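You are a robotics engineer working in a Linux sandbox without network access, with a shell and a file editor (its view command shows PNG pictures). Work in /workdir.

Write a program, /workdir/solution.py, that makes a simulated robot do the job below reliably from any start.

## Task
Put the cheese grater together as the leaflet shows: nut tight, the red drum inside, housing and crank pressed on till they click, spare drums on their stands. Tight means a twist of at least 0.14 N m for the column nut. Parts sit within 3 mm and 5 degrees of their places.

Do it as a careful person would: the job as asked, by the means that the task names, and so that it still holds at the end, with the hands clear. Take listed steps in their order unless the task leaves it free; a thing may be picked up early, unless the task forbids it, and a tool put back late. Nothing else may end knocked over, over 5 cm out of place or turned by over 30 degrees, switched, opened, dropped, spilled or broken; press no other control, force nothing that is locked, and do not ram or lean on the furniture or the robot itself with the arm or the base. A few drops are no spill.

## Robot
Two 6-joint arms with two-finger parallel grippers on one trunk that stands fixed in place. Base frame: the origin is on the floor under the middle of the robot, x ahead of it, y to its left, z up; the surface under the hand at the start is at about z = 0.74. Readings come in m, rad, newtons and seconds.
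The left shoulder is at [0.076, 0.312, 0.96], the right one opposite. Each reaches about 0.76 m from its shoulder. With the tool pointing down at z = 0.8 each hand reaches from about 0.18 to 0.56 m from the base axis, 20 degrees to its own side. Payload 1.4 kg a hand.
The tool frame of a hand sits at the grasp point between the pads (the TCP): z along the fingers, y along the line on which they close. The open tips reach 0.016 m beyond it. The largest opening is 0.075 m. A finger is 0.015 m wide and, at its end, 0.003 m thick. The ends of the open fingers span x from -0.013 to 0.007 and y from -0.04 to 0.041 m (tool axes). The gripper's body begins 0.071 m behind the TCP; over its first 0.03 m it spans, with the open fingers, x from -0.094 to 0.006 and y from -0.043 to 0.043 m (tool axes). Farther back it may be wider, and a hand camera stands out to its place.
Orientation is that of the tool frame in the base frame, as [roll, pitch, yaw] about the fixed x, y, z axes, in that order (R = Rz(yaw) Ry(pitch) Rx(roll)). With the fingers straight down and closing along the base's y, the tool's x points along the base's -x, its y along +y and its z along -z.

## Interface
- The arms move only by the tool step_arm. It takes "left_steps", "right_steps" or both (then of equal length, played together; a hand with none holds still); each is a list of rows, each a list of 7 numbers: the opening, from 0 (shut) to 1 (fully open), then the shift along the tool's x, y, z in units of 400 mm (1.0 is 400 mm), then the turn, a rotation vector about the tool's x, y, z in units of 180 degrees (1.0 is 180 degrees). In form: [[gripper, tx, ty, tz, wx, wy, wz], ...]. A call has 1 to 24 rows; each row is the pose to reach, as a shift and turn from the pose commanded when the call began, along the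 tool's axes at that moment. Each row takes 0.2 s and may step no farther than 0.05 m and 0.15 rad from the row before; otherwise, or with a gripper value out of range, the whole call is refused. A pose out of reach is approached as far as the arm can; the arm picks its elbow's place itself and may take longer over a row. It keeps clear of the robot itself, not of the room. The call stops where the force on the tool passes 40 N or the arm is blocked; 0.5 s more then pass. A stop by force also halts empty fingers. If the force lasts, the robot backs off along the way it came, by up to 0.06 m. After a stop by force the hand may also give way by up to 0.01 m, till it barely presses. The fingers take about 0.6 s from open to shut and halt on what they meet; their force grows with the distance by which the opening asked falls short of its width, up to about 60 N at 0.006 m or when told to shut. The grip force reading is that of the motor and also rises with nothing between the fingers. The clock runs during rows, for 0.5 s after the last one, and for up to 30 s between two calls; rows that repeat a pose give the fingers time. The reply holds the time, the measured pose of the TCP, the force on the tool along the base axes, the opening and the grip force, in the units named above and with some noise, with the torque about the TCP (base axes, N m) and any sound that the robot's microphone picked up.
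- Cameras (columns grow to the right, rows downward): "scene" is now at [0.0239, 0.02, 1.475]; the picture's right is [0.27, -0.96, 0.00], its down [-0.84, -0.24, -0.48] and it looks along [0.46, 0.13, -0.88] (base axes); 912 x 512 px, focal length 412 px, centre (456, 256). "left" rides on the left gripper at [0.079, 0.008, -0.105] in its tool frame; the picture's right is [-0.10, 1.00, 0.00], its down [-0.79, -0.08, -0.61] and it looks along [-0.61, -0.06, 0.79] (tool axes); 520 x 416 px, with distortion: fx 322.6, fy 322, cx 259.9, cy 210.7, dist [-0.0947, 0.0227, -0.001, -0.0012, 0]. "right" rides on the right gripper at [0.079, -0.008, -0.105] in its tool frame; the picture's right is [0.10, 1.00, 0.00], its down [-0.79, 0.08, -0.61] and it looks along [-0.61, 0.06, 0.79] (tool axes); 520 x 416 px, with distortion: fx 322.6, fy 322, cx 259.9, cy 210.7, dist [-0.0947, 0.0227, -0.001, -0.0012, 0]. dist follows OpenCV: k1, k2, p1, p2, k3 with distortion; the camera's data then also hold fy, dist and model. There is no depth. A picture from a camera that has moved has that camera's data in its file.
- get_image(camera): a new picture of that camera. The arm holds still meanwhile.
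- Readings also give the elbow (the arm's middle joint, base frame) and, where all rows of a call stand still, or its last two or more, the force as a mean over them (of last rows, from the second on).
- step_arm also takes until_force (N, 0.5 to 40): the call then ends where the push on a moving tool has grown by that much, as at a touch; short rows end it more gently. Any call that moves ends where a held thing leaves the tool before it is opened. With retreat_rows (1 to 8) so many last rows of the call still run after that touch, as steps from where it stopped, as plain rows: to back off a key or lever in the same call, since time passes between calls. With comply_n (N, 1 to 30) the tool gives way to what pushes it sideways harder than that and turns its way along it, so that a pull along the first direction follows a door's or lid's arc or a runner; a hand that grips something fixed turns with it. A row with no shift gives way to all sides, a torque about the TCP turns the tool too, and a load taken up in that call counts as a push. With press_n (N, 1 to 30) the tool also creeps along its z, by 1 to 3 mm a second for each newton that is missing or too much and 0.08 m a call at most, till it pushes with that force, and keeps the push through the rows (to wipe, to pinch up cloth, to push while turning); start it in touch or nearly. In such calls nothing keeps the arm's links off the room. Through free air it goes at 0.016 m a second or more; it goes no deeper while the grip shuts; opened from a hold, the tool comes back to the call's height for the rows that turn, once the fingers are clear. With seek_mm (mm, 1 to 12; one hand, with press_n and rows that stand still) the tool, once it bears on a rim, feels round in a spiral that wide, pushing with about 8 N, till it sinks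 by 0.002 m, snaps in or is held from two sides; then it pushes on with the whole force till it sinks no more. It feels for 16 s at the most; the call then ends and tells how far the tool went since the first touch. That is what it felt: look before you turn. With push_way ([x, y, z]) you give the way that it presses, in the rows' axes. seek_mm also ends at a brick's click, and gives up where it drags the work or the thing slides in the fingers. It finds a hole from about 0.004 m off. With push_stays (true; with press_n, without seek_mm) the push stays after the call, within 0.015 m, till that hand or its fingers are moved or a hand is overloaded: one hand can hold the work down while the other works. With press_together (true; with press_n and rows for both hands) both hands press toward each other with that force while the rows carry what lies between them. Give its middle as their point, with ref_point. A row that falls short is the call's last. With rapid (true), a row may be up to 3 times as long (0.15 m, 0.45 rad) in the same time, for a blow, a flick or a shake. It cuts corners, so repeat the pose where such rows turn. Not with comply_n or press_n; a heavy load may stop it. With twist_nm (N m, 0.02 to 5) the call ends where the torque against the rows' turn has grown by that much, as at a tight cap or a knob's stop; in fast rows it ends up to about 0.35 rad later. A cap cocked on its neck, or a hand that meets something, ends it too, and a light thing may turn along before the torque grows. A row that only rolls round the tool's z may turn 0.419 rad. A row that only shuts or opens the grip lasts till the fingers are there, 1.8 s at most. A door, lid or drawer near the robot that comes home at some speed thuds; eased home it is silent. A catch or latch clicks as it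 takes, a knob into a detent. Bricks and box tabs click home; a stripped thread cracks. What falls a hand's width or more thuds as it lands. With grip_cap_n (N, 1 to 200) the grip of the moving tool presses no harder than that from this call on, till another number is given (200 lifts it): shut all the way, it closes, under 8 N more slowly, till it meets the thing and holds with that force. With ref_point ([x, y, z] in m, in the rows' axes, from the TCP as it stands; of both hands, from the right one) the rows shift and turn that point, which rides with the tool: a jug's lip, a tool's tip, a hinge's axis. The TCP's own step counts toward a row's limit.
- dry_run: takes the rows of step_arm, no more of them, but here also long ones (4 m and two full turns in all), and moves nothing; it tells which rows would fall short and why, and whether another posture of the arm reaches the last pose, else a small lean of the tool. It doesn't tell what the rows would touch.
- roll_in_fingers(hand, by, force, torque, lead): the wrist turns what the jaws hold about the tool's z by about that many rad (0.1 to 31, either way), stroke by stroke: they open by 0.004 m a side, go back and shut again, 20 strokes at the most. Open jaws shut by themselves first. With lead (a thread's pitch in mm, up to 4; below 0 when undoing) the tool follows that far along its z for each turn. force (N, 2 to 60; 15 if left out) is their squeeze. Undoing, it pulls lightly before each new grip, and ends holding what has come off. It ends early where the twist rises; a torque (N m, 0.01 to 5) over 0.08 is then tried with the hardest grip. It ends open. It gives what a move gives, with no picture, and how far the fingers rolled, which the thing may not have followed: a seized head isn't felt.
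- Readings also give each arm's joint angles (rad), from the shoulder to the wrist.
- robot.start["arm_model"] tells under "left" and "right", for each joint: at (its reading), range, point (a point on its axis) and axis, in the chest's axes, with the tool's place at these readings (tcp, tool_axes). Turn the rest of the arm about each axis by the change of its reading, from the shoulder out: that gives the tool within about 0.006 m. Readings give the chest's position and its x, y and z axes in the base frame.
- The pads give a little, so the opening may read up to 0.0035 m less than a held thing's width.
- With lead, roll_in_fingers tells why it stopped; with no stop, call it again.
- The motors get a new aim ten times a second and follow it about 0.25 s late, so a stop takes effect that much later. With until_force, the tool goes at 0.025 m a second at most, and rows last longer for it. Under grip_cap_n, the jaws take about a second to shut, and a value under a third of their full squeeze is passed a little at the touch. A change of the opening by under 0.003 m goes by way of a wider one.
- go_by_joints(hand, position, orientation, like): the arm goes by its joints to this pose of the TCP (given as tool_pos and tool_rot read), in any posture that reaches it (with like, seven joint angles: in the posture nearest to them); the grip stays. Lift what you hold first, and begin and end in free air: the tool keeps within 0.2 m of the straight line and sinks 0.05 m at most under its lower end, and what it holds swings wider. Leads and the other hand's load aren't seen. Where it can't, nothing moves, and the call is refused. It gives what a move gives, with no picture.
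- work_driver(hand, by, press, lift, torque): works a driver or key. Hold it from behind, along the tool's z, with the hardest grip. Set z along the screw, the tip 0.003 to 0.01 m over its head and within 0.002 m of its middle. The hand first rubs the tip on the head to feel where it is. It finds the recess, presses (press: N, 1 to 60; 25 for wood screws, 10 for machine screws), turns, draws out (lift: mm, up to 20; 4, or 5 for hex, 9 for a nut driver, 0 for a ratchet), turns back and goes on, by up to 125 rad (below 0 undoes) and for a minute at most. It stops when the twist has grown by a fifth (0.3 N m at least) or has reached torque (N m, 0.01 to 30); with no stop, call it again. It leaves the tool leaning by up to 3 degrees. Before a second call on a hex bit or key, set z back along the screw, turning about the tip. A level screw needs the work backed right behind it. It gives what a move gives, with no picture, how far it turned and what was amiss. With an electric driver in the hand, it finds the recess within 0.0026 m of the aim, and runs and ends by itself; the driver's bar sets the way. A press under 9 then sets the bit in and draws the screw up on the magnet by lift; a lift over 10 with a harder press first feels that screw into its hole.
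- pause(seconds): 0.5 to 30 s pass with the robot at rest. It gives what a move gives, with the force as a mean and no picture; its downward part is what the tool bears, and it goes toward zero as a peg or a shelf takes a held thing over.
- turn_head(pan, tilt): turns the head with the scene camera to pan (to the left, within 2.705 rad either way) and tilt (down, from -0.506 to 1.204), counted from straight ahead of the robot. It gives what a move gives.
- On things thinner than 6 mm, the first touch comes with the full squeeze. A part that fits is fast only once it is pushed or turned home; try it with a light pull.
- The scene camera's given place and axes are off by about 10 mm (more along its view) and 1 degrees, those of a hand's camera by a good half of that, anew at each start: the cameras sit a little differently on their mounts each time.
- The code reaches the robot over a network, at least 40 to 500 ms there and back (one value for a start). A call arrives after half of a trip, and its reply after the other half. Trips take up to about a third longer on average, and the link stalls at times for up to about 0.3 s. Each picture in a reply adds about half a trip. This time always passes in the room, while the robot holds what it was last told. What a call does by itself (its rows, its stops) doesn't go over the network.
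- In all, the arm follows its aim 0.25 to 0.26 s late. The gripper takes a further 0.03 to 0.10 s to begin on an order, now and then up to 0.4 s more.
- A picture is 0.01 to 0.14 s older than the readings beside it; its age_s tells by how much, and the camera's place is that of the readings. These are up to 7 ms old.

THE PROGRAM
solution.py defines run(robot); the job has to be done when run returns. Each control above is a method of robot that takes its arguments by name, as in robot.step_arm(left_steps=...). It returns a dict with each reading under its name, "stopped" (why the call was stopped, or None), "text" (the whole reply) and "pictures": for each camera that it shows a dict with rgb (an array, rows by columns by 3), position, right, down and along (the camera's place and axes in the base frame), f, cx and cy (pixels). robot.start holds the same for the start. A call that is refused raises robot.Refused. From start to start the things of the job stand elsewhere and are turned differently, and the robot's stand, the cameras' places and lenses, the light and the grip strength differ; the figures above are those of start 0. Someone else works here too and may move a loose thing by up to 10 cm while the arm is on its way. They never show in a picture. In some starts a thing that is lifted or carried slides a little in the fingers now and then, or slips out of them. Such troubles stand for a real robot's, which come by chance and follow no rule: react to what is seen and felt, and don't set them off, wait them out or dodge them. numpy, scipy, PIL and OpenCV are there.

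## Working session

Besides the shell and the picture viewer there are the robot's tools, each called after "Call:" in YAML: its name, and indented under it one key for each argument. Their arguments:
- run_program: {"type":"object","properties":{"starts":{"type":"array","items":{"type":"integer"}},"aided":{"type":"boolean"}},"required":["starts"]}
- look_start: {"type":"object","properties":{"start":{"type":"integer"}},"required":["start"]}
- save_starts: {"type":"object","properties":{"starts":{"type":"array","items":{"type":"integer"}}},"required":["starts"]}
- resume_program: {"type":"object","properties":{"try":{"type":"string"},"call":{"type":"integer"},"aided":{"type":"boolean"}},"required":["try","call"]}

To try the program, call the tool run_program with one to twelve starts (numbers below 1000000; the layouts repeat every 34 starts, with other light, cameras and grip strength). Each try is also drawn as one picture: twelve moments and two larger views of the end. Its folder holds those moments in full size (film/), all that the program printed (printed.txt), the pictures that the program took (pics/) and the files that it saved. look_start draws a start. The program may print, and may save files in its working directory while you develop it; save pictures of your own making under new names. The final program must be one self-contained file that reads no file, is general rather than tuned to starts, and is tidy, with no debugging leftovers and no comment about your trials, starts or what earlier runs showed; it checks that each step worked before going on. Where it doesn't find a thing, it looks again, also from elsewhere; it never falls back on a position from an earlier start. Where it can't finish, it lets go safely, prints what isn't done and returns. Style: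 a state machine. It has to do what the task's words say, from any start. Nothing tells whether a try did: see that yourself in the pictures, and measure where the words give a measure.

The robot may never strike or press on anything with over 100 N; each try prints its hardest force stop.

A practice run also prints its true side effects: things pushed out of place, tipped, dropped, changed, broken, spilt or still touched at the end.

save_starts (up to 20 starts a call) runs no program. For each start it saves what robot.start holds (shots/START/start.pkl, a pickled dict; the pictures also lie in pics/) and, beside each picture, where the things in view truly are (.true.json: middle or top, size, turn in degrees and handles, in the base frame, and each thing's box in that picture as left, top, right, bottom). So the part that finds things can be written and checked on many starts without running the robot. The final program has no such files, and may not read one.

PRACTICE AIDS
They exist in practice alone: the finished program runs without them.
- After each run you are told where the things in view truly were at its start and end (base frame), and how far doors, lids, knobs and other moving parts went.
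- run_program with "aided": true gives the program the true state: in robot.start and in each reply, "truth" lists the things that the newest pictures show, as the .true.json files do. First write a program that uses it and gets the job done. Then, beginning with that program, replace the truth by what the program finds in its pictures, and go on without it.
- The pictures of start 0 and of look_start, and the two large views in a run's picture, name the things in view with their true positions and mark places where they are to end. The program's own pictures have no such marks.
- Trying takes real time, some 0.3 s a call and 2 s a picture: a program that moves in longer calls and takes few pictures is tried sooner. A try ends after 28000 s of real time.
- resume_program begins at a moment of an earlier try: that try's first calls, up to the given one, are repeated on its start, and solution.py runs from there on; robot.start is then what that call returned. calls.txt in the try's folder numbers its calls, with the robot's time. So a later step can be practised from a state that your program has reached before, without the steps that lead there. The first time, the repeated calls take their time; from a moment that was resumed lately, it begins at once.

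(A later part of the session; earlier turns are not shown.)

```bash
cd /workdir; cat src/e_belief.py src/f_track.py src/g_body.py
```

```text
# ----------------------------------------------------------------------------
# What is known of the arms, the cameras and the things: one Kalman filter
# ----------------------------------------------------------------------------

class Belief:
    """The joint covariance of all estimates; each owner keeps and corrects its own values."""

    def __init__(self):
        self.cov = np.zeros((0, 0))
        self.owners = []

    def enrol(self, owner, cov):
        owner.slot = slice(len(self.cov), len(self.cov) + len(cov))
        self.cov = block_diag(self.cov, cov) if len(self.cov) else cov
        self.owners.append(owner)

    def rows(self, slot):
        return np.eye(len(self.cov))[slot]

    def doubt(self, J):
        return J @ self.cov @ J.T

    def redefine(self, slot, J, noise):
        """The errors in a slot become J times the present errors, plus noise."""
        across = J @ self.cov
        self.cov[slot], self.cov[:, slot] = across, across.T
        self.cov[slot, slot] = across @ J.T + noise

    def learn(self, J, H, b):
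        """Takes in a measurement of J times the errors, given by its normal equations."""
        gain = self.cov @ J.T @ np.linalg.inv(np.eye(len(H)) + H @ self.doubt(J))
        step = gain @ b
        self.cov = self.cov - gain @ H @ J @ self.cov
        self.cov = (self.cov + self.cov.T) / 2
        for owner in self.owners:
            owner.correct(step[owner.slot])


class Frame:
    """An estimated pose, in the room or riding on another frame."""

    def __init__(self, belief, parent, local, cov):
        self.belief, self.parent, self.local = belief, parent, local
        belief.enrol(self, cov)

    @property
    def T(self):
        return self.local if self.parent is None else self.parent.T @ self.local

    def correct(self, step):
        self.local = nudged(self.local, step)

    def slopes(self):
        """How this frame moves in the room with each error."""
        own = self.belief.rows(self.slot)
        if self.parent is None:
            return own
        P = self.parent.T
        return both(P) @ own + carry(P[:3, :3] @ self.local[:3, 3]) @ self.parent.slopes()

    def seen_from(self, other):
        """This frame's pose in the axes of another, and how that moves with each error."""
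        if other is None:
            return self.T, self.slopes()
        A, B = other.T, self.T
        return inv(A) @ B, both(A).T @ (self.slopes() - carry(B[:3, 3] - A[:3, 3]) @ other.slopes())

    def ride_on(self, parent):
        self.local, J = self.seen_from(parent)
        self.parent = parent
        self.belief.redefine(self.slot, J, 0)

    def put(self, parent, local, cov):
        self.parent, self.local = parent, local
        self.belief.redefine(self.slot, 0 * self.belief.rows(self.slot), cov)

    def loosen(self, cov, about):
        """Allows for an unseen motion, given in the axes of the pose `about` and around its origin."""
        about = about if self.parent is None else inv(self.parent.T) @ about
        A = carry(self.local[:3, 3] - about[:3, 3]) @ both(about)
        self.belief.cov[self.slot, self.slot] += A @ cov @ A.T


class Lens:
    """The errors, in pixels, of a camera's stated focal length and centre."""

    def __init__(self, belief):
        self.error = np.zeros(3)
        belief.enrol(self, np.eye(3))

    def correct(self, step):
        self.error = self.error + step


class Camera(Frame):
    """A camera's place on its mount, its lens, and the colour that the board has in its pictures."""

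    def __init__(self, belief, name, parent, local, cov):
        super().__init__(belief, parent, local, cov)
        self.name, self.lens, self.cast = name, Lens(belief), None


class Tool(Frame):
    """Where a hand truly is, given the motor readings: joint zeros, sag, play and the stand."""

    ZERO = np.array([14, 14, 14, 35, 30, 35]) * 1e-3
    SAG, SAG_DOUBT = np.array([[0, 1, 1.5, 4, 4, 4], [0, 1, 1.5, 4, 4, 4]]) * 1e-3
    PLAY, PLAY_DOUBT = np.array([[0, 1, 1, 2, 2, 2], [0, 1, 1, 2, 2, 2]]) * 1e-3
    WOBBLE = np.array([1.0, 0.7, 0.7, 1.5, 2.0, 2.0]) * 1e-3

    def __init__(self, belief, chain, q):
        self.belief, self.chain, self.q = belief, chain, q
        self.terms = np.array([np.zeros(6), self.SAG, self.PLAY, np.zeros(6)])
        self.foot = pose(chain.points[0])
        doubts = np.r_[self.ZERO, self.SAG_DOUBT, self.PLAY_DOUBT, self.WOBBLE]
        belief.enrol(self, block_diag(spread(8, 0.6), np.diag(doubts ** 2)))
        self.parent, self.local = None, self.place(q)

    @property
    def stand(self):
        return self.foot @ pose(-self.chain.points[0])

    def factors(self, q):
        """What the terms of each joint's error are multiplied by: 1, gravity's torque, its sign, 1."""
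        links = self.chain.links(q)
        joints = np.array([apply(T, p) for T, p in zip(links, self.chain.points)])
        axes = np.array([T[:3, :3] @ a for T, a in zip(links, self.chain.axes)])
        hand = apply(links[5] @ self.chain.home, [-0.04, 0, -0.11])
        torque = np.zeros(6)
        for weight, at, borne_by in ((12, joints[2], 2), (9, joints[3], 3), (5, joints[4], 4), (10, hand, 6)):
            lever = at - joints
            torque[:borne_by] += weight * (axes[:, 1] * lever[:, 0] - axes[:, 0] * lever[:, 1])[:borne_by]
        return np.array([np.ones(6), torque, np.tanh(torque / 0.05), np.ones(6)])

    def bend(self, q):
        return (self.terms * self.factors(q)).sum(0)

    def place(self, q):
        return self.stand @ self.chain.forward(q + self.bend(q))

    def joints_for(self, T):
        """The readings at which the hand truly stands at T."""
        bent = self.chain.inverse(inv(self.stand) @ T)[0][0]
        return bent - self.bend(bent - self.bend(bent))

    def correct(self, step):
        self.foot = nudged(self.foot, step[:6])
        self.terms = self.terms + step[6:].reshape(4, 6)
        self.local = self.place(self.q)

    def slopes(self):
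        J = both(self.foot) @ self.chain.jacobian(self.q + self.bend(self.q))
        own = np.hstack([carry(self.T[:3, 3] - self.foot[:3, 3])] + [J * f for f in self.factors(self.q)])
        return own @ self.belief.rows(self.slot)

    def follow(self, q):
        """Takes new readings; what was learnt of the unsteady part fades as the joints move."""
        keep = np.exp(-norm(q - self.q) / 0.5) * (1 - 0.3 * np.tanh(np.abs(q - self.q) / 0.01))
        slot = slice(self.slot.stop - 6, self.slot.stop)
        self.belief.redefine(slot, keep[:, None] * self.belief.rows(slot), np.diag((1 - keep ** 2) * self.WOBBLE ** 2))
        self.terms[3] *= keep
        self.q, self.local = q, self.place(q)


# ----------------------------------------------------------------------------
# Fitting a shape to the edges in a picture
# ----------------------------------------------------------------------------

class Contour:
    """The edge points that a shape shows when it stands at A in a camera's axes."""

    def __init__(self, view, kind, A, screens=(), most=320):
        mesh = kind.mesh
        self.view, self.pitch = view, 3.0
        per_pixel = max(norm(apply(A, mesh.middle)), 0.1) / view.focal[0]
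        i, rim = mesh.outline(inv(A)[:3, 3], self.pitch * per_pixel)
        pts = apply(A, mesh.points[i])
        keep = view.shows(view.project(pts)) & (pts[:, 2] > 0.02)
        if keep.sum() > 2 * most:
            self.pitch = max(self.pitch, mesh.spacing / per_pixel) * keep.sum() / (2 * most)
            few = mesh.rank[i] < mesh.spacing / (self.pitch * per_pixel)
            i, rim, pts, keep = i[few], rim[few], pts[few], keep[few]
        bare = ~mesh.hides(A, pts)
        keep &= bare
        for screen, B in screens:
            keep[keep] = ~screen.hides(B, pts[keep])
        self.points, self.tangents, self.rim = mesh.points[i[keep]], mesh.tangents[i[keep]], rim[keep]
        self.count, self.share = int(keep.sum()), keep.sum() / max(bare.sum(), 1)

    def pixels(self, A):
        """Where the points fall in the picture, and the directions across the contour there."""
        pts = apply(A, self.points)
        uv = self.view.project(pts)
        along = unit(self.view.project(pts + 1e-4 * self.tangents @ A[:3, :3].T) - uv)
        return uv, along[:, ::-1] * [1, -1]

    def slopes(self, A):
        """How each pixel moves with the shape's shift and turn and with the lens errors."""
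        pts = apply(A, self.points)
        uv = self.view.project(pts)
        shift = np.moveaxis(self.view.project(pts + 1e-5 * np.eye(3)[:, None]) - uv, 0, 2) / 1e-5
        turn = np.cross((pts - A[:3, 3])[:, None], shift)
        zoom = ((uv - self.view.centre) / self.view.focal)[..., None]
        return np.concatenate([shift, turn, zoom, np.broadcast_to(np.eye(2), (len(uv), 2, 2))], 2)


def paint_pixels(view, kind, A, screens=()):
    """Pixels at which a shape that stands at A in the camera's axes shows its own colour."""
    pts, normals = kind.paint
    pts = apply(A, pts[(normals * unit(inv(A)[:3, 3] - pts)).sum(1) > 0.25])
    pts = pts[view.shows(view.project(pts)) & (pts[:, 2] > 0.02)]
    for screen, B in [(kind.mesh, A), *screens]:
        pts = pts[~screen.hides(B, pts)]
    return view.project(pts)


class Fit:
    """The pose near a guess that best explains a picture's edges, and how well it does."""

    FEWEST = 14

    def __init__(self, view, kind, guess, doubt, screens=()):
        self.view, self.kind, self.guess, self.screens = view, kind, guess, screens
        self.doubt = doubt if len(doubt) == 9 else block_diag(doubt, np.zeros((3, 3)))
        self.step, self.quality = np.zeros(9), 0.0
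        self.contour = Contour(view, kind, guess, screens)
        if not self.visible:
            return
        slopes = self.contour.slopes(guess)
        blur = np.sqrt(np.einsum("nai,ij,naj->", slopes, self.doubt, slopes) / (2 * len(slopes)))
        if blur > 2.5:
            self.search(slopes)
        for sigma in (3.5, 2.3, 1.5, 1.0) if blur > 2 else (2.3, 1.5, 1.0) if blur > 1 else (1.5, 1.0):
            if self.step.any():
                self.contour = Contour(view, kind, self.A, screens)
            if self.visible:
                self.refine(sigma)

    @property
    def A(self):
        return nudged(self.guess, self.step[:6])

    @property
    def visible(self):
        return self.contour.count >= self.FEWEST

    def search(self, slopes):
        """Tries shifts in the picture, together with the most doubtful other motions."""
        mean = slopes.mean(0)
        cov = mean @ self.doubt @ mean.T + np.eye(2)
        follow = self.doubt @ mean.T @ np.linalg.inv(cov)
        sizes, ways = np.linalg.eigh(self.doubt - follow @ mean @ self.doubt)
        root = ways * np.sqrt(np.maximum(sizes, 0))
        _, sizes, ways = np.linalg.svd((slopes - mean).reshape(-1, 9) @ root / np.sqrt(len(slopes)), False)
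        counts = np.minimum(np.round(sizes[:3] * 0.45), (4, 2, 1)).astype(int)
        trials = np.stack(np.meshgrid(*[np.arange(-n, n + 1) * 2.4 / (n + 0.7) for n in counts]), -1).reshape(-1, 3)
        reach = int(min(3.2 * np.sqrt(cov.diagonal().max()), 60))
        shifts = square(reach, 2 if reach < 30 else 3)
        far = (shifts @ np.linalg.inv(cov) * shifts).sum(1)
        shifts, far = shifts[far < 12], far[far < 12]
        best, stride = -np.inf, 1 + self.contour.count // 200
        for trial in trials[(trials ** 2).sum(1) < 7]:
            step = root @ ways[:3].T @ trial
            uv, normal = self.contour.pixels(nudged(self.guess, step[:6]))
            score = self.view.match(uv[::stride], normal[::stride], shifts) - 0.004 * (far + trial @ trial)
            if score.max() > best:
                best, self.step = score.max(), step + follow @ shifts[score.argmax()]

    def refine(self, sigma):
        A, start = self.A, self.step
        uv, normal = self.contour.pixels(A)
        J = np.einsum("na,nai->ni", normal, self.contour.slopes(A))
        offsets, strengths = self.view.edges_across(uv, normal, int(2.5 * sigma + 2))
        beside = rivals(uv, normal, self.contour.pitch)
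        drawn = np.r_[start[:6], 0, 0, 0]
        for _ in range(4):
            miss, trust = pull(offsets - (J @ (self.step - drawn))[:, None], strengths, beside, sigma)
            weighted = J.T * (trust / sigma ** 2)
            self.H, self.b = weighted @ J, weighted @ (1.3 * miss + J @ self.step)
            self.step = self.doubt @ np.linalg.solve(np.eye(9) + self.H @ self.doubt, self.b)
        offsets = offsets - (J @ (self.step - drawn))[:, None]
        self.quality = float((strengths * np.exp(-0.5 * offsets ** 2)).max(1).mean())

    def evidence(self):
        """The normal equations of the fit, weakened by what the shape's model cannot be trusted for."""
        middle = apply(self.A, self.contour.points.mean(0))
        away = carry(self.A[:3, 3] - middle) @ both(frame_z(middle))
        floor = away @ spread(0.1 + norm(middle) * np.array([0.6, 0.6, 4.0]), np.array([0.35, 0.35, 0.15])) @ away.T
        soften = np.linalg.inv(np.eye(9) + self.H @ block_diag(floor, np.zeros((3, 3))))
        return soften @ self.H, soften @ self.b

    def surprise(self):
        """Squared number of deviations by which the fit disagrees with the guess."""
        H, b = self.evidence()
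        step = np.linalg.lstsq(H[:6, :6], b[:6], rcond=1e-7)[0]
        return float(step @ np.linalg.solve(np.eye(9) + H @ self.doubt, b)[:6])


# ----------------------------------------------------------------------------
# The robot's own shape; the hand is given in mm in the tool's axes
# ----------------------------------------------------------------------------

OPEN = 0.075
MOUNTS = {"left": pose([0.079, 0.0078, -0.104], rot([-0.497, -0.5477, 1.6017])),
          "right": pose([0.079, -0.0078, -0.1045], rot([-0.5335, -0.4845, 1.415]))}
FINGER_SECTIONS = [  # z, back x, front x at the pad, front x at the outside, thickness
    (-66, -90, 16, 8, 24), (-56, -88, 15, 8, 21.5), (-48, -68, 14, 8, 19), (-30, -45, 12, 7.5, 13.5),
    (-3, -22, 8.5, 7, 5.5), (16, -6, 6, 5.5, 2.6)]


def finger_mesh(margin=1.3):
    sections = FINGER_SECTIONS + [(16 + margin, 0, 0, 0, 0)]
    rings = [[(front + margin, -margin, z), (outer + margin, thick + margin, z),
              (back - margin, thick + margin, z), (back - margin, -margin, z)]
             for z, back, front, outer, thick in sections]
    return Mesh([(np.array(rings) * MM, "sharp")], 0.05)


def finger_beads():
    """Points on a finger's pad and outside, each with the room (mm) that it wants around it."""
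    sections, beads = np.array(FINGER_SECTIONS, float), []
    for z in (15.5, 9, 1, -9, -20, -33, -47, -62):
        back, front, outer, thick = (np.interp(z, sections[:, 0], column) for column in sections[:, 1:].T)
        room = 1 + (16 - z) * 0.07
        for share in np.linspace(0, 1, 2 + int((front - back) // 22)):
            beads += [(back + share * (front - back), 0, z, room), (back + share * (outer - back), thick, z, room)]
    return np.array(beads) * MM


def hand_beads(widths):
    """Balls that cover the hand at some openings: their middles for each opening, and their radii."""
    beads = np.vstack([FINGER_BEADS, FINGER_BEADS * [1, -1, 1, 1], PALM_BEADS])
    side = np.r_[np.ones(len(FINGER_BEADS)), -np.ones(len(FINGER_BEADS)), np.zeros(len(PALM_BEADS))]
    return beads[:, :3] + np.reshape(widths, (-1, 1, 1)) / 2 * side[:, None] * EY, beads[:, 3]


FINGER_BEADS = finger_beads()
PALM_BEADS = MM * np.array(
    [(x, y, -80, 20) for x in (-82, -44, -6) for y in (-40, -14, 14, 40)]
    + [(-44, 0, z, 42) for z in (-115, -145)] + [(-44, 0, -175, 52)]
    + [(x, 0, -122, 14) for x in (10, 32, 54)] + [(87, 0, -119, 29)])
FINGER = finger_mesh()
PALM = Mesh([block(50, 52, 1, -86, -64, (-44, 0, 0)), block(31, 31, 25, -200, -86, (-44, 0, 0))], 0.05)
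STALK = Mesh([block(46, 7, 1, -130, -114, (32, 0, 0)), block(15, 14, 1, -136, -104, (87, 0, 0))], 0.05)
LIMB = Mesh([block(40, 40, 30, -40, 300)], 0.05)
DECK = Kind([block(130, 440, 1, 820, 880, (45, 0, 0))], [Solid(116, 420, 0, 740, 882, (45, 0, 0))], spacing=50)


class Arm:
    """One arm: its readings, its commanded pose, its estimated true pose and its camera."""

    def __init__(self, belief, hand, start):
        self.hand = hand
        self.chain = Chain(start["arm_model"][hand], np.round(start["chest position"], 3))
        self.tool = Tool(belief, self.chain, np.array(start[hand + "_joint angles"])[Chain.USED])
        self.camera = Camera(belief, hand, self.tool, MOUNTS[hand], spread(4.5, 0.5))
        self.load = None
        self.read(start)

    def read(self, reply):
        self.q = np.array(reply[self.hand + "_joint angles"])[Chain.USED]
        self.width = reply[self.hand + "_grip_width"]
        self.tool.follow(self.q)

    def solve(self, T):
        """Rough readings for a stack of true tool poses, and the room left to the joints' limits."""
        q = self.chain.inverse(inv(self.tool.stand) @ T)
        shifted_q = q[0] - self.tool.terms[0]
        return shifted_q, np.minimum(q[1], np.minimum(shifted_q - self.chain.low, self.chain.high - shifted_q).min(1))

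    def beads(self, T, q, widths):
        """Balls that cover hand and forearm in a stack of postures, and their radii."""
        middles, radii = hand_beads(widths)
        elbow, wrist = (apply(self.tool.stand, p)[:, None] for p in self.chain.elbow_and_wrist(q))
        limb = wrist + (elbow - wrist) * np.linspace(0, 1, 6)[:, None]
        return np.concatenate([apply(T, middles), limb], 1), np.r_[radii, np.full(6, 0.052)]

    def meshes(self, fingers_only):
        T = self.tool.T
        meshes = [(FINGER, T @ np.diag([1, side, 1, 1]) @ pose(EY * self.width / 2)) for side in (1, -1)]
        if fingers_only:
            return meshes
        joints = [apply(self.tool.stand @ link, p) for link, p in zip(self.chain.links(self.q), self.chain.points)]
        limbs = [(LIMB, pose(a, frame_z(b - a))) for a, b in zip(joints[1:3], joints[2:4])]
        return meshes + limbs + [(PALM, T), (STALK, T)]
```

```bash
cd /workdir; cat src/h_world.py
```

```text
# ----------------------------------------------------------------------------
# The room as the cameras show it
# ----------------------------------------------------------------------------

class Thing(Frame):
    """A part or a fixture. It is known once found, and seated once it has been fitted."""

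    def __init__(self, belief, name, kind, colour=PALE, seat=(0, 0, 0), turn=None):
        super().__init__(belief, None, np.eye(4), spread(0, 0))
        self.name, self.kind, self.colour = name, kind, colour
        self.seat = pose(np.array(seat) * MM, turn)
        self.known = self.seated = False

    @property
    def middle(self):
        return apply(self.T, self.kind.mesh.middle)


class World:
    """Finds things in pictures and keeps their poses, and the arms' errors, up to date."""

    HAND_ROWS = 336

    def __init__(self, start):
        self.belief = Belief()
        self.arms = [Arm(self.belief, hand, start) for hand in HANDS]
        self.head = Camera(self.belief, "scene", None, np.eye(4), spread(0, 0))
        self.base, self.board = Thing(self.belief, "base", BASE, GREY), Thing(self.belief, "board", BOARD)
        self.leaflet = Thing(self.belief, "leaflet", LEAFLET)
        self.table = np.array([[0.12, -0.85], [0.9, 0.85]])
        self.clutter = np.zeros((0, 2))
        self.parts = {name: Thing(self.belief, name, *entry) for name, entry in KIT.items()}

    @property
    def things(self):
        return [t for t in (self.base, self.board, self.leaflet, *self.parts.values()) if t.known]

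    def other(self, arm):
        return self.arms[1 - self.arms.index(arm)]

    def bare(self, pts):
        """How far points on the board are from its blocks and cradles."""
        return cKDTree(self.clutter).query(pts[:, :2])[0] if len(self.clutter) else np.ones(len(pts))

    def aim_head(self, picture):
        axes = np.column_stack([picture["right"], picture["down"], picture["along"]])
        self.head.local = pose(picture["position"], Rotation.from_matrix(axes).as_matrix())
        self.head.loosen(spread(np.array([7, 7, 14]), 0.8), self.head.T)

    def view(self, camera, picture):
        return View.of(picture, camera, None if camera is self.head else self.HAND_ROWS)

    def screens(self, camera, thing=None):
        """The meshes that may hide a thing from a camera, in that camera's axes."""
        meshes = [(t.kind.mesh, t.T) for t in self.things if t is not thing]
        meshes += [pair for arm in self.arms for pair in arm.meshes(arm.camera is camera)]
        back = inv(camera.T)
        return [(mesh, back @ T) for mesh, T in meshes + [(DECK.mesh, np.eye(4))]]

    def floor(self, p):
        """Height of what lies under a point, and how far the point is from the nearest step in it."""
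        steps = [t.kind.solids[0].beside(apply(inv(t.T), p)) for t in (self.board, self.base) if t.known]
        if len(steps) < 2:
            return TABLE + 12 * MM, 1.0
        return TABLE + 12 * MM * sum(d < 0 for d in steps), min(np.abs(steps))

    def fit(self, view, thing):
        A, J = thing.seen_from(view.camera)
        J = np.vstack([J, self.belief.rows(view.camera.lens.slot)])
        return Fit(view, thing.kind, A, self.belief.doubt(J), self.screens(view.camera, thing)), J

    def likeness(self, view, colour):
        """How much each pixel looks like a colour, from 0 to 1."""
        light, red, yellow = view.colours()
        if colour not in (PALE, CLEAR, DARK):
            return np.exp(-0.5 * (((red - colour[0]) / colour[2]) ** 2 + ((yellow - colour[1]) / colour[3]) ** 2))
        plain = ramp(red, -0.4, -0.3) * ramp(np.abs(yellow - 1.8 * red), 0.4, 0.25)
        if colour == DARK:
            return plain * ramp(light, -0.45, -0.85) * ramp(red, 0.12, 0.02)
        if colour == PALE:
            return plain * ramp(red, -0.02, -0.08) * ramp(light, -1.3, -0.8)
        board = view.mask(TABLE + 0.02, lambda p: BOARD.solids[0].beside(apply(inv(self.board.T), p)) < 0.012)
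        return plain * ramp(red + 0.08 * board.astype(np.float32), 0.065, 0.03) * ramp(red, -0.18, -0.12)

    def painted(self, view, thing, fit):
        """How much of a fitted shape has the thing's colour."""
        if thing.colour in (PALE, CLEAR, GREY):
            return 1.0
        uv = paint_pixels(view, thing.kind, fit.A, fit.screens)
        return float(sample(self.likeness(view, thing.colour), uv).mean()) if len(uv) > 5 else 1.0

    def track(self, view, thing):
        """Learns from a thing where it is expected. True: seen; False: not there; None: out of sight."""
        fit, J = self.fit(view, thing)
        if not fit.visible or (fit.contour.share < 0.3 and fit.contour.count < 120):
            return None
        if fit.quality < thing.kind.clarity or fit.surprise() > 40 or self.painted(view, thing, fit) < 0.15:
            return False
        before = view.camera.lens.error
        self.belief.learn(J, *fit.evidence())
        change = view.camera.lens.error - before
        view.focal, view.centre = view.focal + change[0], view.centre + change[1:]
        return True

    def balance(self, view):
        """Takes the board's wood as this camera's reference for colours."""
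        grid = np.stack(np.meshgrid(np.linspace(-0.41, 0.41, 50), np.linspace(-0.15, 0.14, 20), 0.012), -1)
        pts = apply(inv(view.T) @ self.board.T, grid.reshape(-1, 3))
        pts = pts[view.shows(view.project(pts)) & (pts[:, 2] > 0)]
        for mesh, T in self.screens(view.camera, self.board):
            pts = pts[~mesh.hides(T, pts)]
        if len(pts) > 60:
            view.camera.cast = np.median(sample(view.tone, view.project(pts)), 0)

    def open_ground(self, view, thing, near=None, reach=0.0):
        """Mask of the pixels in which a thing that lies on the table could show."""
        low, high = self.table.copy()
        if self.board.known:
            (low if thing is self.leaflet else high)[0] = self.board.T[0, 3] + (0.15 if thing is self.leaflet else 0.25)
        mask = view.mask(TABLE + 0.03, lambda p: ((p[..., :2] > low - 0.02) & (p[..., :2] < high)).all(-1))
        if near is not None:
            mask &= view.mask(near[2], lambda p: np.linalg.norm(p - near, axis=2) < reach + 1.5 * thing.kind.mesh.radius)
        for mesh, T in self.screens(view.camera, thing):
            if mesh is not BOARD.mesh and (mesh is not BASE.mesh or thing.colour == PALE) and not mesh.clear:
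                corners = apply(T, mesh.vertices)[mesh.triangles]
                for triangle in np.round(view.project(corners[corners[..., 2].min(1) > 0.01])).astype(np.int32):
                    cv2.fillConvexPoly(mask, triangle, 0)
        return mask

    def sightings(self, view, thing, near=None, reach=0.0):
        """Scored poses of a thing lying on the table, from patches of its colour and from its outline."""
        kind = thing.kind
        far = norm(near - view.T[:3, 3]) if near is not None else 1.2 * (view.T[2, 3] - TABLE)
        radius = kind.mesh.radius * view.focal[0] / far
        n = int(np.clip(round(radius / 28), 1, 4))
        view, radius = view.shrunk(n), radius / n
        like = self.likeness(view, thing.colour) * self.open_ground(view, thing, near, reach)
        patches = cv2.GaussianBlur(like, (0, 0), 0.35 * radius) - 0.8 * cv2.GaussianBlur(like, (0, 0), radius)
        screens, back, found, strongest = self.screens(view.camera, thing), inv(view.T), [], patches.max()
        shifts = square(int(0.75 * radius) + 2, 2)
        for _ in range(5):
            _, strength, _, peak = cv2.minMaxLoc(patches)
            if strength < max(0.04, 0.25 * strongest):
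                break
            cv2.circle(patches, peak, int(0.9 * radius), 0, -1)
            floor = self.floor(view.on_plane(peak, TABLE + 0.03))[0]
            for R in kind.ways_to_lie():
                height = apply(kind.laid(R, EZ, floor), kind.mesh.middle)[2]
                A = back @ kind.laid(R, view.on_plane(peak, height), floor)
                contour, paint = Contour(view, kind, A, screens, 70), paint_pixels(view, kind, A, screens)[:60]
                if contour.count >= 8 and len(paint) >= 5:
                    score = view.match(*contour.pixels(A), shifts) + 0.5 * sample(like, paint + shifts[:, None]).mean(1)
                    place = view.on_plane(peak + shifts[score.argmax()], height)
                    found.append((score.max() * min(1, 0.6 + 0.6 * contour.share), kind.laid(R, place, floor)))
        return sorted(found, key=lambda pair: -pair[0]), view, like

    def resting_doubt(self, thing, T):
        """How freely a thing may lie, about its middle: near a step it may be propped up."""
        if self.floor(apply(T, thing.kind.mesh.middle))[1] < thing.kind.mesh.radius and thing.name in KIT:
            return spread(np.array([7, 7, 6]), np.array([10, 10, 7]))
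        slack = 2.0 if thing.name in KIT else 0.0
        return spread(np.array([6, 6, slack]), np.array([slack, slack, 6]))

    def find(self, view, thing, near=None, reach=0.0):
        """Searches a picture for a thing that lies on the table, anywhere or near a point."""
        found, small, like = self.sightings(view, thing, near, reach)
        screens, best = self.screens(view.camera, thing), (thing.kind.clarity + 0.2, None)
        for _, T in found[:8]:
            middle = apply(T, thing.kind.mesh.middle)
            to_camera = both(view.T).T @ carry(T[:3, 3] - middle)
            doubt = to_camera @ self.resting_doubt(thing, T) @ to_camera.T
            fit = Fit(view, thing.kind, inv(view.T) @ T, doubt, screens)
            paint = paint_pixels(small, thing.kind, fit.A, screens)
            if fit.visible and len(paint) >= 5 and fit.quality > thing.kind.clarity:
                score = (fit.quality + 0.6 * sample(like, paint).mean()) * min(1, 0.6 + 0.6 * fit.contour.share)
                best = max(best, (score, view.T @ fit.A), key=lambda pair: pair[0])
        thing.score = best[0]
        if best[1] is None:
            return False
        thing.put(view.camera, inv(view.T) @ best[1], spread(0, 0))
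        thing.ride_on(None)
        self.set_down(thing)
        thing.known = True
        self.track(view, thing)
        return True

    def set_down(self, thing):
        thing.loosen(self.resting_doubt(thing, thing.T), pose(thing.middle))

    def find_table(self, view):
        """Finds the corners of the reddish table top around the board."""
        light, red, yellow = view.colours()
        board = view.mask(TABLE, lambda p: BOARD.solids[0].beside(apply(inv(self.board.T), p)) < 0.02)
        wood = ((red > 0.11) & (red < 0.35) & (yellow > 0.1) & (light > -0.55)).astype(np.uint8)
        labels = cv2.connectedComponents(cv2.morphologyEx(wood | board, cv2.MORPH_OPEN, np.ones((7, 7))))[1]
        top = view.on_plane(np.argwhere(labels == np.median(labels[board > 0]))[::20, ::-1], TABLE)
        self.table = np.percentile(top[:, :2], [0.2, 99.8], axis=0)

    def find_base(self, view):
        """Finds the base, which fixes the room's level, then the board under it and the leaflet."""
        rows = view.tone[view.size[1] // 4:3 * view.size[1] // 4].reshape(-1, 3)
        view.camera.cast = np.array([np.percentile(rows[:, 0], 85), 0.27, 0.49])
        if not self.find(view, self.base):
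            return False
        level = frame_z(EZ, self.base.T[:3, 0])
        self.base.put(None, BASE.laid(level, self.base.middle, TABLE + 12 * MM), spread(30 * (EX + EY), 5 * EZ))
        self.board.put(self.base, pose([0, -0.055, -0.012]), spread(4 * (EX + EY), 0.3 * EZ))
        self.base.known = self.board.known = bool(self.track(view, self.base) and self.track(view, self.board))
        if self.base.known:
            self.balance(view)
            self.find_table(view)
            self.find(view, self.leaflet)
        return self.base.known
```

```bash
cd /workdir; cat src/i_plan.py; cat dev/t12.py
```

```text
# ----------------------------------------------------------------------------
# Planning: clearances, grasps, paths and places to look from
# ----------------------------------------------------------------------------

REST = np.array([-0.7, -0.15, 1.65, 1.3, np.pi / 2, 0])
SPARE = 22 * MM


class Obstacles:
    """The table and a set of solids and balls, to measure clearances against."""

    FAR = 0.04

    def __init__(self, placed, balls=None, table=TABLE):
        self.solids = [(solid, inv(T @ solid.T)) for kind, T in placed for solid in kind.solids]
        self.balls, self.table = balls, table

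    @classmethod
    def around(cls, world, arm, skip=(), other_arm=True):
        """All that an arm has to keep clear of, but for what it holds and some things to skip."""
        other = world.other(arm)
        placed = [(t.kind, t.T) for t in world.things if t not in skip and t is not arm.load]
        balls = other.beads(other.tool.T[None], other.q[None], other.width) if other_arm else None
        return cls(placed + [(DECK, arm.tool.stand)], balls)

    def clearance(self, middles, radii=0.0):
        """For each of a stack of sets of balls, the smallest gap to anything, up to FAR."""
        gaps = np.minimum((middles[..., 2] - radii).min(1) - self.table, self.FAR)
        centre = middles.mean(1)
        extent = (np.linalg.norm(middles - centre[:, None], axis=2) + radii).max(1)
        for solid, back in self.solids:
            near = np.flatnonzero(solid.distance(apply(back, centre)) - extent < gaps)
            if len(near):
                gaps[near] = np.minimum(gaps[near], (solid.distance(apply(back, middles[near])) - radii).min(1))
        if self.balls is not None:
            others, sizes = self.balls[0][0], self.balls[1]
            few = (sizes > 0.01) | (np.arange(len(sizes)) % 5 == 0)
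            for ball, size in zip(others[few], np.maximum(sizes[few], 0.012)):
                near = np.flatnonzero(np.linalg.norm(centre - ball, axis=1) - extent - size < gaps)
                if len(near):
                    apart = np.linalg.norm(middles[near] - ball, axis=2) - radii - size
                    gaps[near] = np.minimum(gaps[near], apart.min(1))
        return gaps


class Grasps:
    """Every way in which the hand can hold a shape; grasps that its symmetry makes alike share a family."""

    def __init__(self, kind):
        rows, families = [], {}
        for n, (at, headings, width, depth, cost) in enumerate(kind.grips):
            for heading in headings:
                for lean in range(0, 181, 10):
                    R = rot(EZ * (heading - 90) * DEG) @ rot(EY * (180 - lean) * DEG)
                    alike = (n, lean, heading % (360 // kind.fold) if kind.fold else 0)
                    for flip in (0, 1) if 0 < lean < 180 else (0,):
                        G = pose(np.array(at) * MM, R @ rot(EZ * np.pi * flip)) @ pose([0.2 * depth * MM, 0, (depth - 16) * MM])
                        rows.append((G, width * MM, cost, families.setdefault((*alike, flip), len(families)), n))
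        G, widths, costs, family, grip = map(np.array, zip(*rows))
        itself = Obstacles([(kind, np.eye(4))], table=-1)
        middles, radii = hand_beads(widths)
        fits = itself.clearance(apply(G, middles), np.where(radii > 0.01, radii, 0)) > -0.6 * MM
        self.G, self.widths, self.costs, self.family, self.grip = (a[fits] for a in (G, widths, costs, family, grip))
        self.families = len(families)


GRASPS = {kind: Grasps(kind) for kind, *_ in KIT.values()}


def opening_for(width):
    return np.minimum(width + SPARE, OPEN)


def way_out(T):
    """The direction in which a hand leaves a grasp: back and up, in the plane of its fingers."""
    y, z = T[..., :3, 1], T[..., :3, 2]
    return unit(0.8 * (EZ - y * y[..., 2:]) - z)


class Station:
    """A pose at which a part is taken or left, with what each grasp costs there for each arm."""

    def __init__(self, part, T, lift=0.05 * EZ, seat=False):
        self.part, self.T, self.lift, self.seat = part, T, lift, seat
        self.grasps, self.costs = GRASPS[part.kind], {}

    def assess(self, arm, obstacles, wanted=None):
        """Fills in the costs of the grasps of the wanted families, and gives each family's least."""
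        grasps = self.grasps
        i = np.arange(len(grasps.G)) if wanted is None else np.flatnonzero(wanted[grasps.family])
        T = self.T @ grasps.G[i]
        cost = grasps.costs[i] + 1.2 * np.arccos(np.clip(-T[:, 2, 2], -1, 1)) ** 2
        itself = Obstacles([(self.part.kind, self.T)], table=-1)
        checks = [(0, 0, True), (0, 1, False), (0.05, 0, True), (0.025, 0, True), (0, 0, False)]
        for out, lifted, _ in checks[:3]:
            room = arm.solve(shifted(T, out * way_out(T) + lifted * self.lift))[1]
            i, T, cost = (a[room > 0.06] for a in (i, T, cost + 0.6 * ramp(room, 0.3, 0.06) ** 2))
        for out, lifted, is_open in checks:
            if not len(i):
                break
            there = shifted(T, out * way_out(T) + lifted * self.lift)
            widths = opening_for(grasps.widths[i]) if is_open else grasps.widths[i]
            beads = arm.beads(there, arm.solve(there)[0], widths)
            clear = obstacles.clearance(*beads)
            cost = cost + 0.35 * ramp(clear, 0.012, 0) ** 2
            if out:
                clear = np.minimum(clear, itself.clearance(*beads) + 2 * MM)
            i, T, cost = (a[clear > 0] for a in (i, T, cost))
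        self.costs[arm] = np.full(len(grasps.G), np.inf)
        self.costs[arm][i] = cost
        least = np.full(grasps.families, np.inf)
        np.minimum.at(least, grasps.family[i], cost)
        return least

    def best(self, arm, family):
        return int(np.argmin(np.where(self.grasps.family == family, self.costs[arm], np.inf)))


class Transfer:
    """One carry: the arm, its grasp in the part's axes, and the part's pose where it is left."""

    def __init__(self, arm, family, origin, target, cost):
        grasps, i = origin.grasps, origin.best(arm, family)
        self.arm, self.grasp, self.width, self.cost = arm, grasps.G[i], grasps.widths[i], cost
        self.goal = target.T @ grasps.G[target.best(arm, family)] @ inv(self.grasp)
        self.seat, self.family = target.seat, family


class Planner:
    """Chooses grasps, stopovers, paths and viewpoints."""

    STOPOVER_COST = 3.0

    def __init__(self, world):
        self.world = world
        self.rng = np.random.default_rng(0)

    def free_spots(self, part, count=6):
        """Well-spread places on the board with room for a part."""
        world = self.world
        inset = part.kind.mesh.radius * 0.75
        x, y = np.arange(-0.43 + inset, 0.43 - inset, 0.015), np.arange(-0.165 + inset, 0.14 - inset, 0.012)
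        spots = apply(world.board.T, np.stack(np.meshgrid(x, y, 0.02), -1).reshape(-1, 3))
        others = Obstacles([(t.kind, t.T) for t in world.things if t not in (part, world.board)], table=-1)
        others.FAR = 0.2
        room = np.minimum(others.clearance(spots[:, None]), world.bare(spots)) - inset
        merit = np.where(room > 0.004, np.minimum(room, 0.04) - 0.3 * np.abs(spots[:, 0] - 0.38), -np.inf)
        chosen = []
        while len(chosen) < count and np.isfinite(merit.max()):
            chosen.append(spots[merit.argmax()])
            merit[np.linalg.norm(spots - chosen[-1], axis=1) < 0.09] = -np.inf
        return chosen

    def transfer(self, part, seats, shunned=()):
        """The first carry on the cheapest way to one of a part's seats, with stopovers if need be."""
        arms, families = self.world.arms, GRASPS[part.kind].families
        obstacles = [Obstacles.around(self.world, arm, [part], other_arm=False) for arm in arms]

        def assess(stations, wanted=None):
            masks = [None, None] if wanted is None else wanted.reshape(2, -1)
            return np.array([np.concatenate([s.assess(*entry) for entry in zip(arms, obstacles, masks)])
                             for s in stations]).reshape(len(stations), 2 * families)

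        def cheapest(stations, costs):
            if not np.isfinite(costs).any():
                return None
            k, way = np.unravel_index(costs.argmin(), costs.shape)
            return Transfer(arms[way // families], way % families, origin, stations[k], costs.min())

        origin = Station(part, part.T)
        take, leave = assess([origin])[0], assess(seats)
        for arm, family in shunned:
            take[arms.index(arm) * families + family] += 1.5
        best = cheapest(seats, take + leave)
        if best is not None and best.cost < take.min() + leave.min() + self.STOPOVER_COST:
            return best
        leave, floor = leave.min(0), TABLE + 12 * MM
        for thorough in (False, True):
            ways = [R for R in part.kind.ways_to_lie(30) if thorough or R[2, 2] > 0.99]
            stops = [Station(part, part.kind.laid(R, spot, floor)) for spot in self.free_spots(part) for R in ways]
            stops = [s for s in stops if obstacles[0].clearance(apply(shifted(s.T, 6 * MM * EZ), part.kind.hull)[None]) > 4 * MM]
            at = assess(stops, None if thorough else np.isfinite(take) | np.isfinite(leave))
            onward = (at + leave).min(1, initial=np.inf) + self.STOPOVER_COST
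            for _ in range(2 * thorough):
                relay = (at + onward[:, None]).min(0, initial=np.inf)
                onward = np.minimum(onward, (at + relay).min(1, initial=np.inf) + self.STOPOVER_COST)
            via = cheapest(stops, take + at + onward[:, None])
            if via is not None or best is not None:
                return min(filter(None, (best, via)), key=lambda t: t.cost)
        return None

    def gaps(self, arm, obstacles, q, width):
        """Clearance of an arm and its load in each of some postures."""
        T = np.array([arm.tool.stand @ arm.chain.forward(row + arm.tool.terms[0]) for row in q])
        gaps = obstacles.clearance(*arm.beads(T, q, width))
        if arm.load is not None:
            gaps = np.minimum(gaps, obstacles.clearance(apply(T @ arm.load.local, arm.load.kind.hull)))
        return gaps

    def path(self, arm, goal, width):
        """Postures that lead to the goal's through free air, or None."""
        obstacles, start = Obstacles.around(self.world, arm), arm.q
        ends = self.gaps(arm, obstacles, np.array([start, goal]), width)
        A, B = arm.tool.T, arm.tool.place(goal)

        def length(a, b):
            return norm((b - a) * [0.4, 0.4, 0.3, 0.25, 0.17, 0.12])

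        def free(a, b):
            q = np.linspace(a, b, 2 + int(length(a, b) / 0.018))
            want = np.array([min(0.022, ends[0] + 0.15 * length(start, row), ends[1] + 0.15 * length(row, goal)) for row in q])
            return all((self.gaps(arm, obstacles, q[k::3], width) > want[k::3] - 1.5 * MM).all() for k in range(min(3, len(q))))

        def exits(T, q, wild):
            moves = [h * EZ + back * unit(arm.chain.points[1] - T[:3, 3]) for h, back in
                     ((0.04, 0), (0.09, 0), (0.03, 0.06), (0.1, 0.08), (0.16, 0.03), (0.2, 0.12), (0.05, 0.15))]
            moves += [d * way_out(T) for d in (0.05, 0.11)] + [d * EY + 0.03 * EZ for d in (-0.08, 0.08)]
            if wild:
                moves = self.rng.normal(0, 0.08, (25, 3)) + 0.07 * EZ
            near = arm.solve(np.array([shifted(T, d) for d in moves]))[0]
            near = np.clip(near, arm.chain.low + 0.05, arm.chain.high - 0.05)
            return [row for row in near if row[2] + arm.chain.crook > 0.3 and free(q, row)]

        if free(start, goal):
            return [goal]
        firsts, lasts = [start], [goal]
        for wild in (False, True):
            firsts, lasts = firsts + exits(A, start, wild), lasts + exits(B, goal, wild)
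            routes = [[a, b] for a in firsts for b in lasts]
            routes += [[a, np.r_[(a[0] + b[0]) / 2, REST[1:3], (a[3:] + b[3:]) / 2], b] for a, b in routes]
            routes.sort(key=lambda r: sum(length(a, b) for a, b in zip([start, *r], [*r, goal])))
            for route in routes[:300]:
                if all(free(a, b) for a, b in zip(route, route[1:])):
                    return [*route, goal]
        return None

    def viewpoints(self, arm, point, far=0.2, prefer=None, subject=()):
        """Postures, best first, from which an arm's camera has a clear view of a point."""
        n = 2500
        heading, dip = self.rng.uniform(-np.pi, np.pi, n), self.rng.uniform(5, 85, n) * DEG
        sight = np.column_stack([np.cos(dip) * np.cos(heading), np.cos(dip) * np.sin(heading), -np.sin(dip)])
        y = unit(np.cross(sight, self.rng.normal(size=(n, 3))))
        distance = far * self.rng.uniform(0.85, 1.7, n)
        T = np.tile(np.eye(4), (n, 1, 1))
        T[:, :3] = np.stack([np.cross(y, sight), y, sight, point - distance[:, None] * sight], 2)
        T = T @ pose(R=rot(-EX * 0.27)) @ inv(arm.camera.local)
        q, room = arm.solve(T)
        cost = 1.5 * distance / far + 0.25 * np.linalg.norm(q - arm.q, axis=1) + (prefer(sight) if prefer else 0)
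        i = np.flatnonzero(room > 0.1)
        i = i[np.argsort(cost[i])][:150]
        if not len(i):
            return []
        i = i[Obstacles.around(self.world, arm).clearance(*arm.beads(T[i], q[i], OPEN)) > 0.025]
        if not len(i):
            return []
        line = point - (np.linspace(0.15, 0.9, 14)[:, None] * distance[i, None, None]) * sight[i, None]
        hidden = ramp(Obstacles.around(self.world, arm, subject).clearance(line), 0.012, -0.003)
        return q[i[np.argsort(cost[i] + 3 * hidden)]]
exec(open('dev/lib.py').read())
print({n:len(GRASPS[k[0]].G) for n,k in KIT.items()})
LIFT={'column':(0,0,30),'nut':(0,0,24),'green drum':(0,0,20),'blue drum':(0,0,20),'housing':(0,0,30),'red drum':(-100,0,0),'crank':(25,0,0),'chute':(0,0,20),'pusher':(0,0,70),'cup':(0,0,14)}
for s in eval(sys.argv[1]):
    W=fakeworld(s); P=Planner(W); o=''; t0=time.time()
        G=W.base.T@p.seat; o+=' |'+n[:3]
        for k in range(4):
            if not p.known: break
            seats=[Station(p,G@pose(R=rot(EZ*a*DEG)),W.base.T[:3,:3]@LIFT[n]*MM,True) for a in (range(0,360,20) if n=='crank' else [0])]
            t=P.transfer(p,seats)
            if t is None: o+=' FAIL'; break
            tl=lambda T: np.arccos(-T[2,2])/DEG
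            o+=' %s%.0f>%.0f(%.1f)'%(t.arm.hand[0],tl(p.T@t.grasp),tl(t.goal@t.grasp),t.cost)
            p.put(None,t.goal,spread(0,0))
            if t.seat: break
        p.put(None,G,spread(0,0)); p.known=True
    print(s,o,'%.0fs'%(time.time()-t0),flush=True)
```

```bash
cd /workdir; cat dev/lib.py dev/ed.py dev/x2.py dev/t11.py
```

```text
import glob,os,pickle,sys,time,json
for f in sorted(glob.glob('/workdir/src/*.py')): exec(compile(open(f).read(),f,'exec'))
np.set_printoptions(precision=2,suppress=True,linewidth=200)
def Z(x,y,z,a): return pose([x,y,z],rot(EZ*a*DEG))
TN={'base':'grater base','board':'grater board','column':'grater column','nut':'column nut','green drum':'fine drum','blue drum':'medium drum','red drum':'coarse drum','housing':'grater housing','crank':'grater crank','chute':'feed chute','pusher':'food pusher','cup':'catch cup'}
KN=dict(zip(TN,[BASE,BOARD,COLUMN,NUT,DRUM,DRUM,DRUM,HOUSING,CRANK,CHUTE,PUSHER,CUP]))
def truths(s):
    T={}
    for c in ['scene','left','right']:
        for t in json.load(open(f'/workdir/shots/{s}/pics/000_{c}.true.json'))['things']: T[t['name']]=t
    c=T['coarse drum']['centre']
    T.setdefault('grater base',dict(centre=[c[0]+.145,c[1]-.22,.768],yaw=-90,tilt=0,size=[.26,.16,.032]))
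    T.setdefault('grater board',dict(centre=[c[0]+.09,c[1]-.22,.759],yaw=-90,tilt=0,size=[.86,.33,.038]))
    return T
def truepose(n,t):
    if n=='red drum': return pose(t['centre'],rot(EX*np.pi/2))@pose([0,0,-.0495])
    if n=='crank': return pose(t['centre'],rot(EX*np.pi/2))@pose([-.0275,0,-.028])
    if t['tilt']>1: return None
    return Z(*t['centre'],t['yaw'])@pose([0,0,-t['size'][2]/2])
def grid(ims,cols,out='/workdir/v/a.png'):
    ims=list(ims)
    while len(ims)%cols: ims.append(ims[0]*0)
    cv2.imwrite(out,np.vstack([np.hstack(ims[i:i+cols]) for i in range(0,len(ims),cols)]))
def draw(W,v,sc=2,things=None,gamma=.75):
    im=cv2.resize(v.rgb[...,::-1],None,fx=sc,fy=sc,interpolation=cv2.INTER_CUBIC); im=(255*(im/255.)**gamma).astype(np.uint8)
    for t in things or W.things:
        A=inv(v.T)@t.T; c=Contour(v,t.kind,A,W.screens(v.camera,t))
        if c.count:
            for u in c.pixels(A)[0]: cv2.circle(im,tuple(np.round(((u+.5)*sc-.5)*16).astype(int)),12,(255,255,0),-1,cv2.LINE_AA,4)
    return im
def err(th,t):
    e=(th.middle-t['centre'])*1e3; tilt=np.arccos(np.clip(th.T[2,2],-1,1))/DEG-t['tilt']; f=th.kind.fold
    yaw=wrap((np.arctan2(th.T[1,0],th.T[0,0])-t['yaw']*DEG)*f)/f/DEG if f and t['tilt']<30 else 0
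    return np.r_[e,tilt,yaw]
def fakeworld(s):
    d=pickle.load(open(f'/workdir/shots/{s}/start.pkl','rb')); T=truths(s); W=World(d)
    for a in W.arms: a.q=REST.copy(); a.tool.follow(a.q)
    for t in [W.base,W.board,*W.parts.values()]:
        e=T.get(TN[t.name])
        if e is None: continue
        P=truepose(t.name,e)
        if P is None:
            R=min(t.kind.rests,key=lambda R:abs(np.arccos(R[2,2])/DEG-e['tilt'])); P=t.kind.laid(rot(EZ*e['yaw']*DEG)@R,np.array(e['centre']),e['foot_top_z'][0] if e['tilt']>30 else .752)
        t.put(None,P,spread(0,0)); t.known=True
    W.leaflet.put(None,W.base.T@pose([0,.14,-.012]),spread(0,0)); W.leaflet.known=True
    return W
def sub(f,*pairs):
    f=f if '/' in f else __import__('glob').glob(f'/workdir/src/{f}_*.py')[0]
    s=open(f).read()
    for a,b in zip(pairs[::2],pairs[1::2]):
        if isinstance(a,tuple):
            i=s.index(a[0]); j=s.index(a[1],i+1) if a[1] else len(s); s=s[:i]+b+s[j:]
        else:
            assert a in s,(f,a)
            s=s.replace(a,b)
    open(f,'w').write(s)
import pickle, time
np.set_printoptions(precision=4,suppress=True,linewidth=200)
DOWN=np.diag([-1.,1,-1])
MOUNT={'left':pose([0.079,0.0078,-0.104],rot([-0.497,-0.5477,1.6017])),'right':pose([0.079,-0.0078,-0.1045],rot([-0.5335,-0.4845,1.415]))}
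class B:
    def __init__(s,robot):
        s.r=robot; s.last=robot.start; s.log=[]; s.out=open('o.txt','w')
        s.ch={h:Chain(robot.start['arm_model'][h],[0,0,0.96]) for h in HANDS}
        s.cmd={}; s.g={h:1. for h in HANDS}
    def say(s,*a): print(*a,file=s.out,flush=True)
    def sync(s,h,T=None):
        T=s.pose(h) if T is None else T
        s.last=s.r.go_by_joints(hand=h,position=list(map(float,T[:3,3])),orientation=list(map(float,Rotation.from_matrix(T[:3,:3]).as_euler('xyz'))))
        s.cmd[h]=T
    def pose(s,h): return pose(s.last[h+'_tool_pos'],Rotation.from_euler('xyz',s.last[h+'_tool_rot']).as_matrix())
    def ik(s,h,T): return s.ch[h].inverse(T)[0][0]
    def q(s,h): return s.ik(h,s.pose(h))
    def qc(s,h): return s.ik(h,s.cmd[h])
    def notes(s): return [l for l in s.last['text'].split('\n') if l and not l.startswith(('left_','right_','chest','head','clock','right joints','left joints'))]
    def play(s,paths,**kw):
        n=max(map(len,paths.values()))
        for i in range(0,n,24):
            a={}
            for h,Ts in paths.items():
                Ts=(list(Ts)+[Ts[-1]]*n)[:n]; rows=[]
                for T in Ts[i:i+24]:
                    if isinstance(T,tuple): T,s.g[h]=T
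                    if T.ndim==1: T=s.ch[h].forward(T)
                    D=inv(s.cmd[h])@T; rows.append([s.g[h],*map(float,D[:3,3]/0.4),*map(float,rotvec(D)/np.pi)])
                a[h+'_steps']=rows; s.cmd[h]=T
            s.last=s.r.step_arm(**a,**kw)
            if s.last['stopped'] or s.notes(): s.say('NOTE',s.last['stopped'],s.notes())
        s.log.append(('move',dict(s.cmd),{k:v for k,v in s.last.items() if k not in('truth',)}))
    def jpath(s,h,q1):
        c=s.ch[h]; q0=s.qc(h)
        if q1.ndim==2: q1=s.ik(h,q1)
        for n in range(1,80):
            Ts=[c.forward(q0+(q1-q0)*k/n) for k in range(n+1)]
            g=np.array([gap(a,b) for a,b in zip(Ts,Ts[1:])])
            if np.linalg.norm(g[:,:3],axis=1).max()<0.048 and np.linalg.norm(g[:,3:],axis=1).max()<0.145: return Ts[1:]
    def lpath(s,h,T,step=0.03):
        d=gap(s.cmd[h],T); n=int(max(1,np.ceil(norm(d[:3])/step),np.ceil(norm(d[3:])/0.12)))
        return [nudged(s.cmd[h],d*k/n) for k in range(1,n+1)]
    def move(s,**tg): s.play({h:s.jpath(h,T) for h,T in tg.items()})
    def pic(s,c,tag=''):
        r=s.r.get_image(camera=c)
        s.log.append(('pic',c,tag,r['pictures'][c],r.get('truth'),{k:v for k,v in s.last.items() if k not in('truth','text','pictures')},dict(s.cmd)))
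        return r
    def save(s): pickle.dump(s.log,open('log.pkl','wb'))
exec(open('dev/lib.py').read())
ims=[]
for s in (8,9,30):
    e=[e for e in pickle.load(open(f'runs/009_start{s}/log.pkl','rb')) if e[0]=='pic'][0]; d=pickle.load(open(f'shots/{s}/start.pkl','rb')); T=truths(s)
    W=World(d); [a.read(e[5]) for a in W.arms]; W.aim_head(e[3]); v=W.view(W.head,e[3]); t0=time.time()
    print(s,W.find_base(v),err(W.base,T['grater base']),W.leaflet.known,W.leaflet.T[:3,3],W.table.ravel(),time.time()-t0)
    for n,t in sorted(W.parts.items(),key=lambda a:a[1].colour==PALE):
        t0=time.time(); ok=W.find(v,t); print('  ',n,ok,'%.2f'%t.score,np.round(err(t,T[TN[n]])),'%.1f'%(time.time()-t0))
    ims.append(draw(W,v,1.8)[50:650,100:1400])
grid(ims,1)
```

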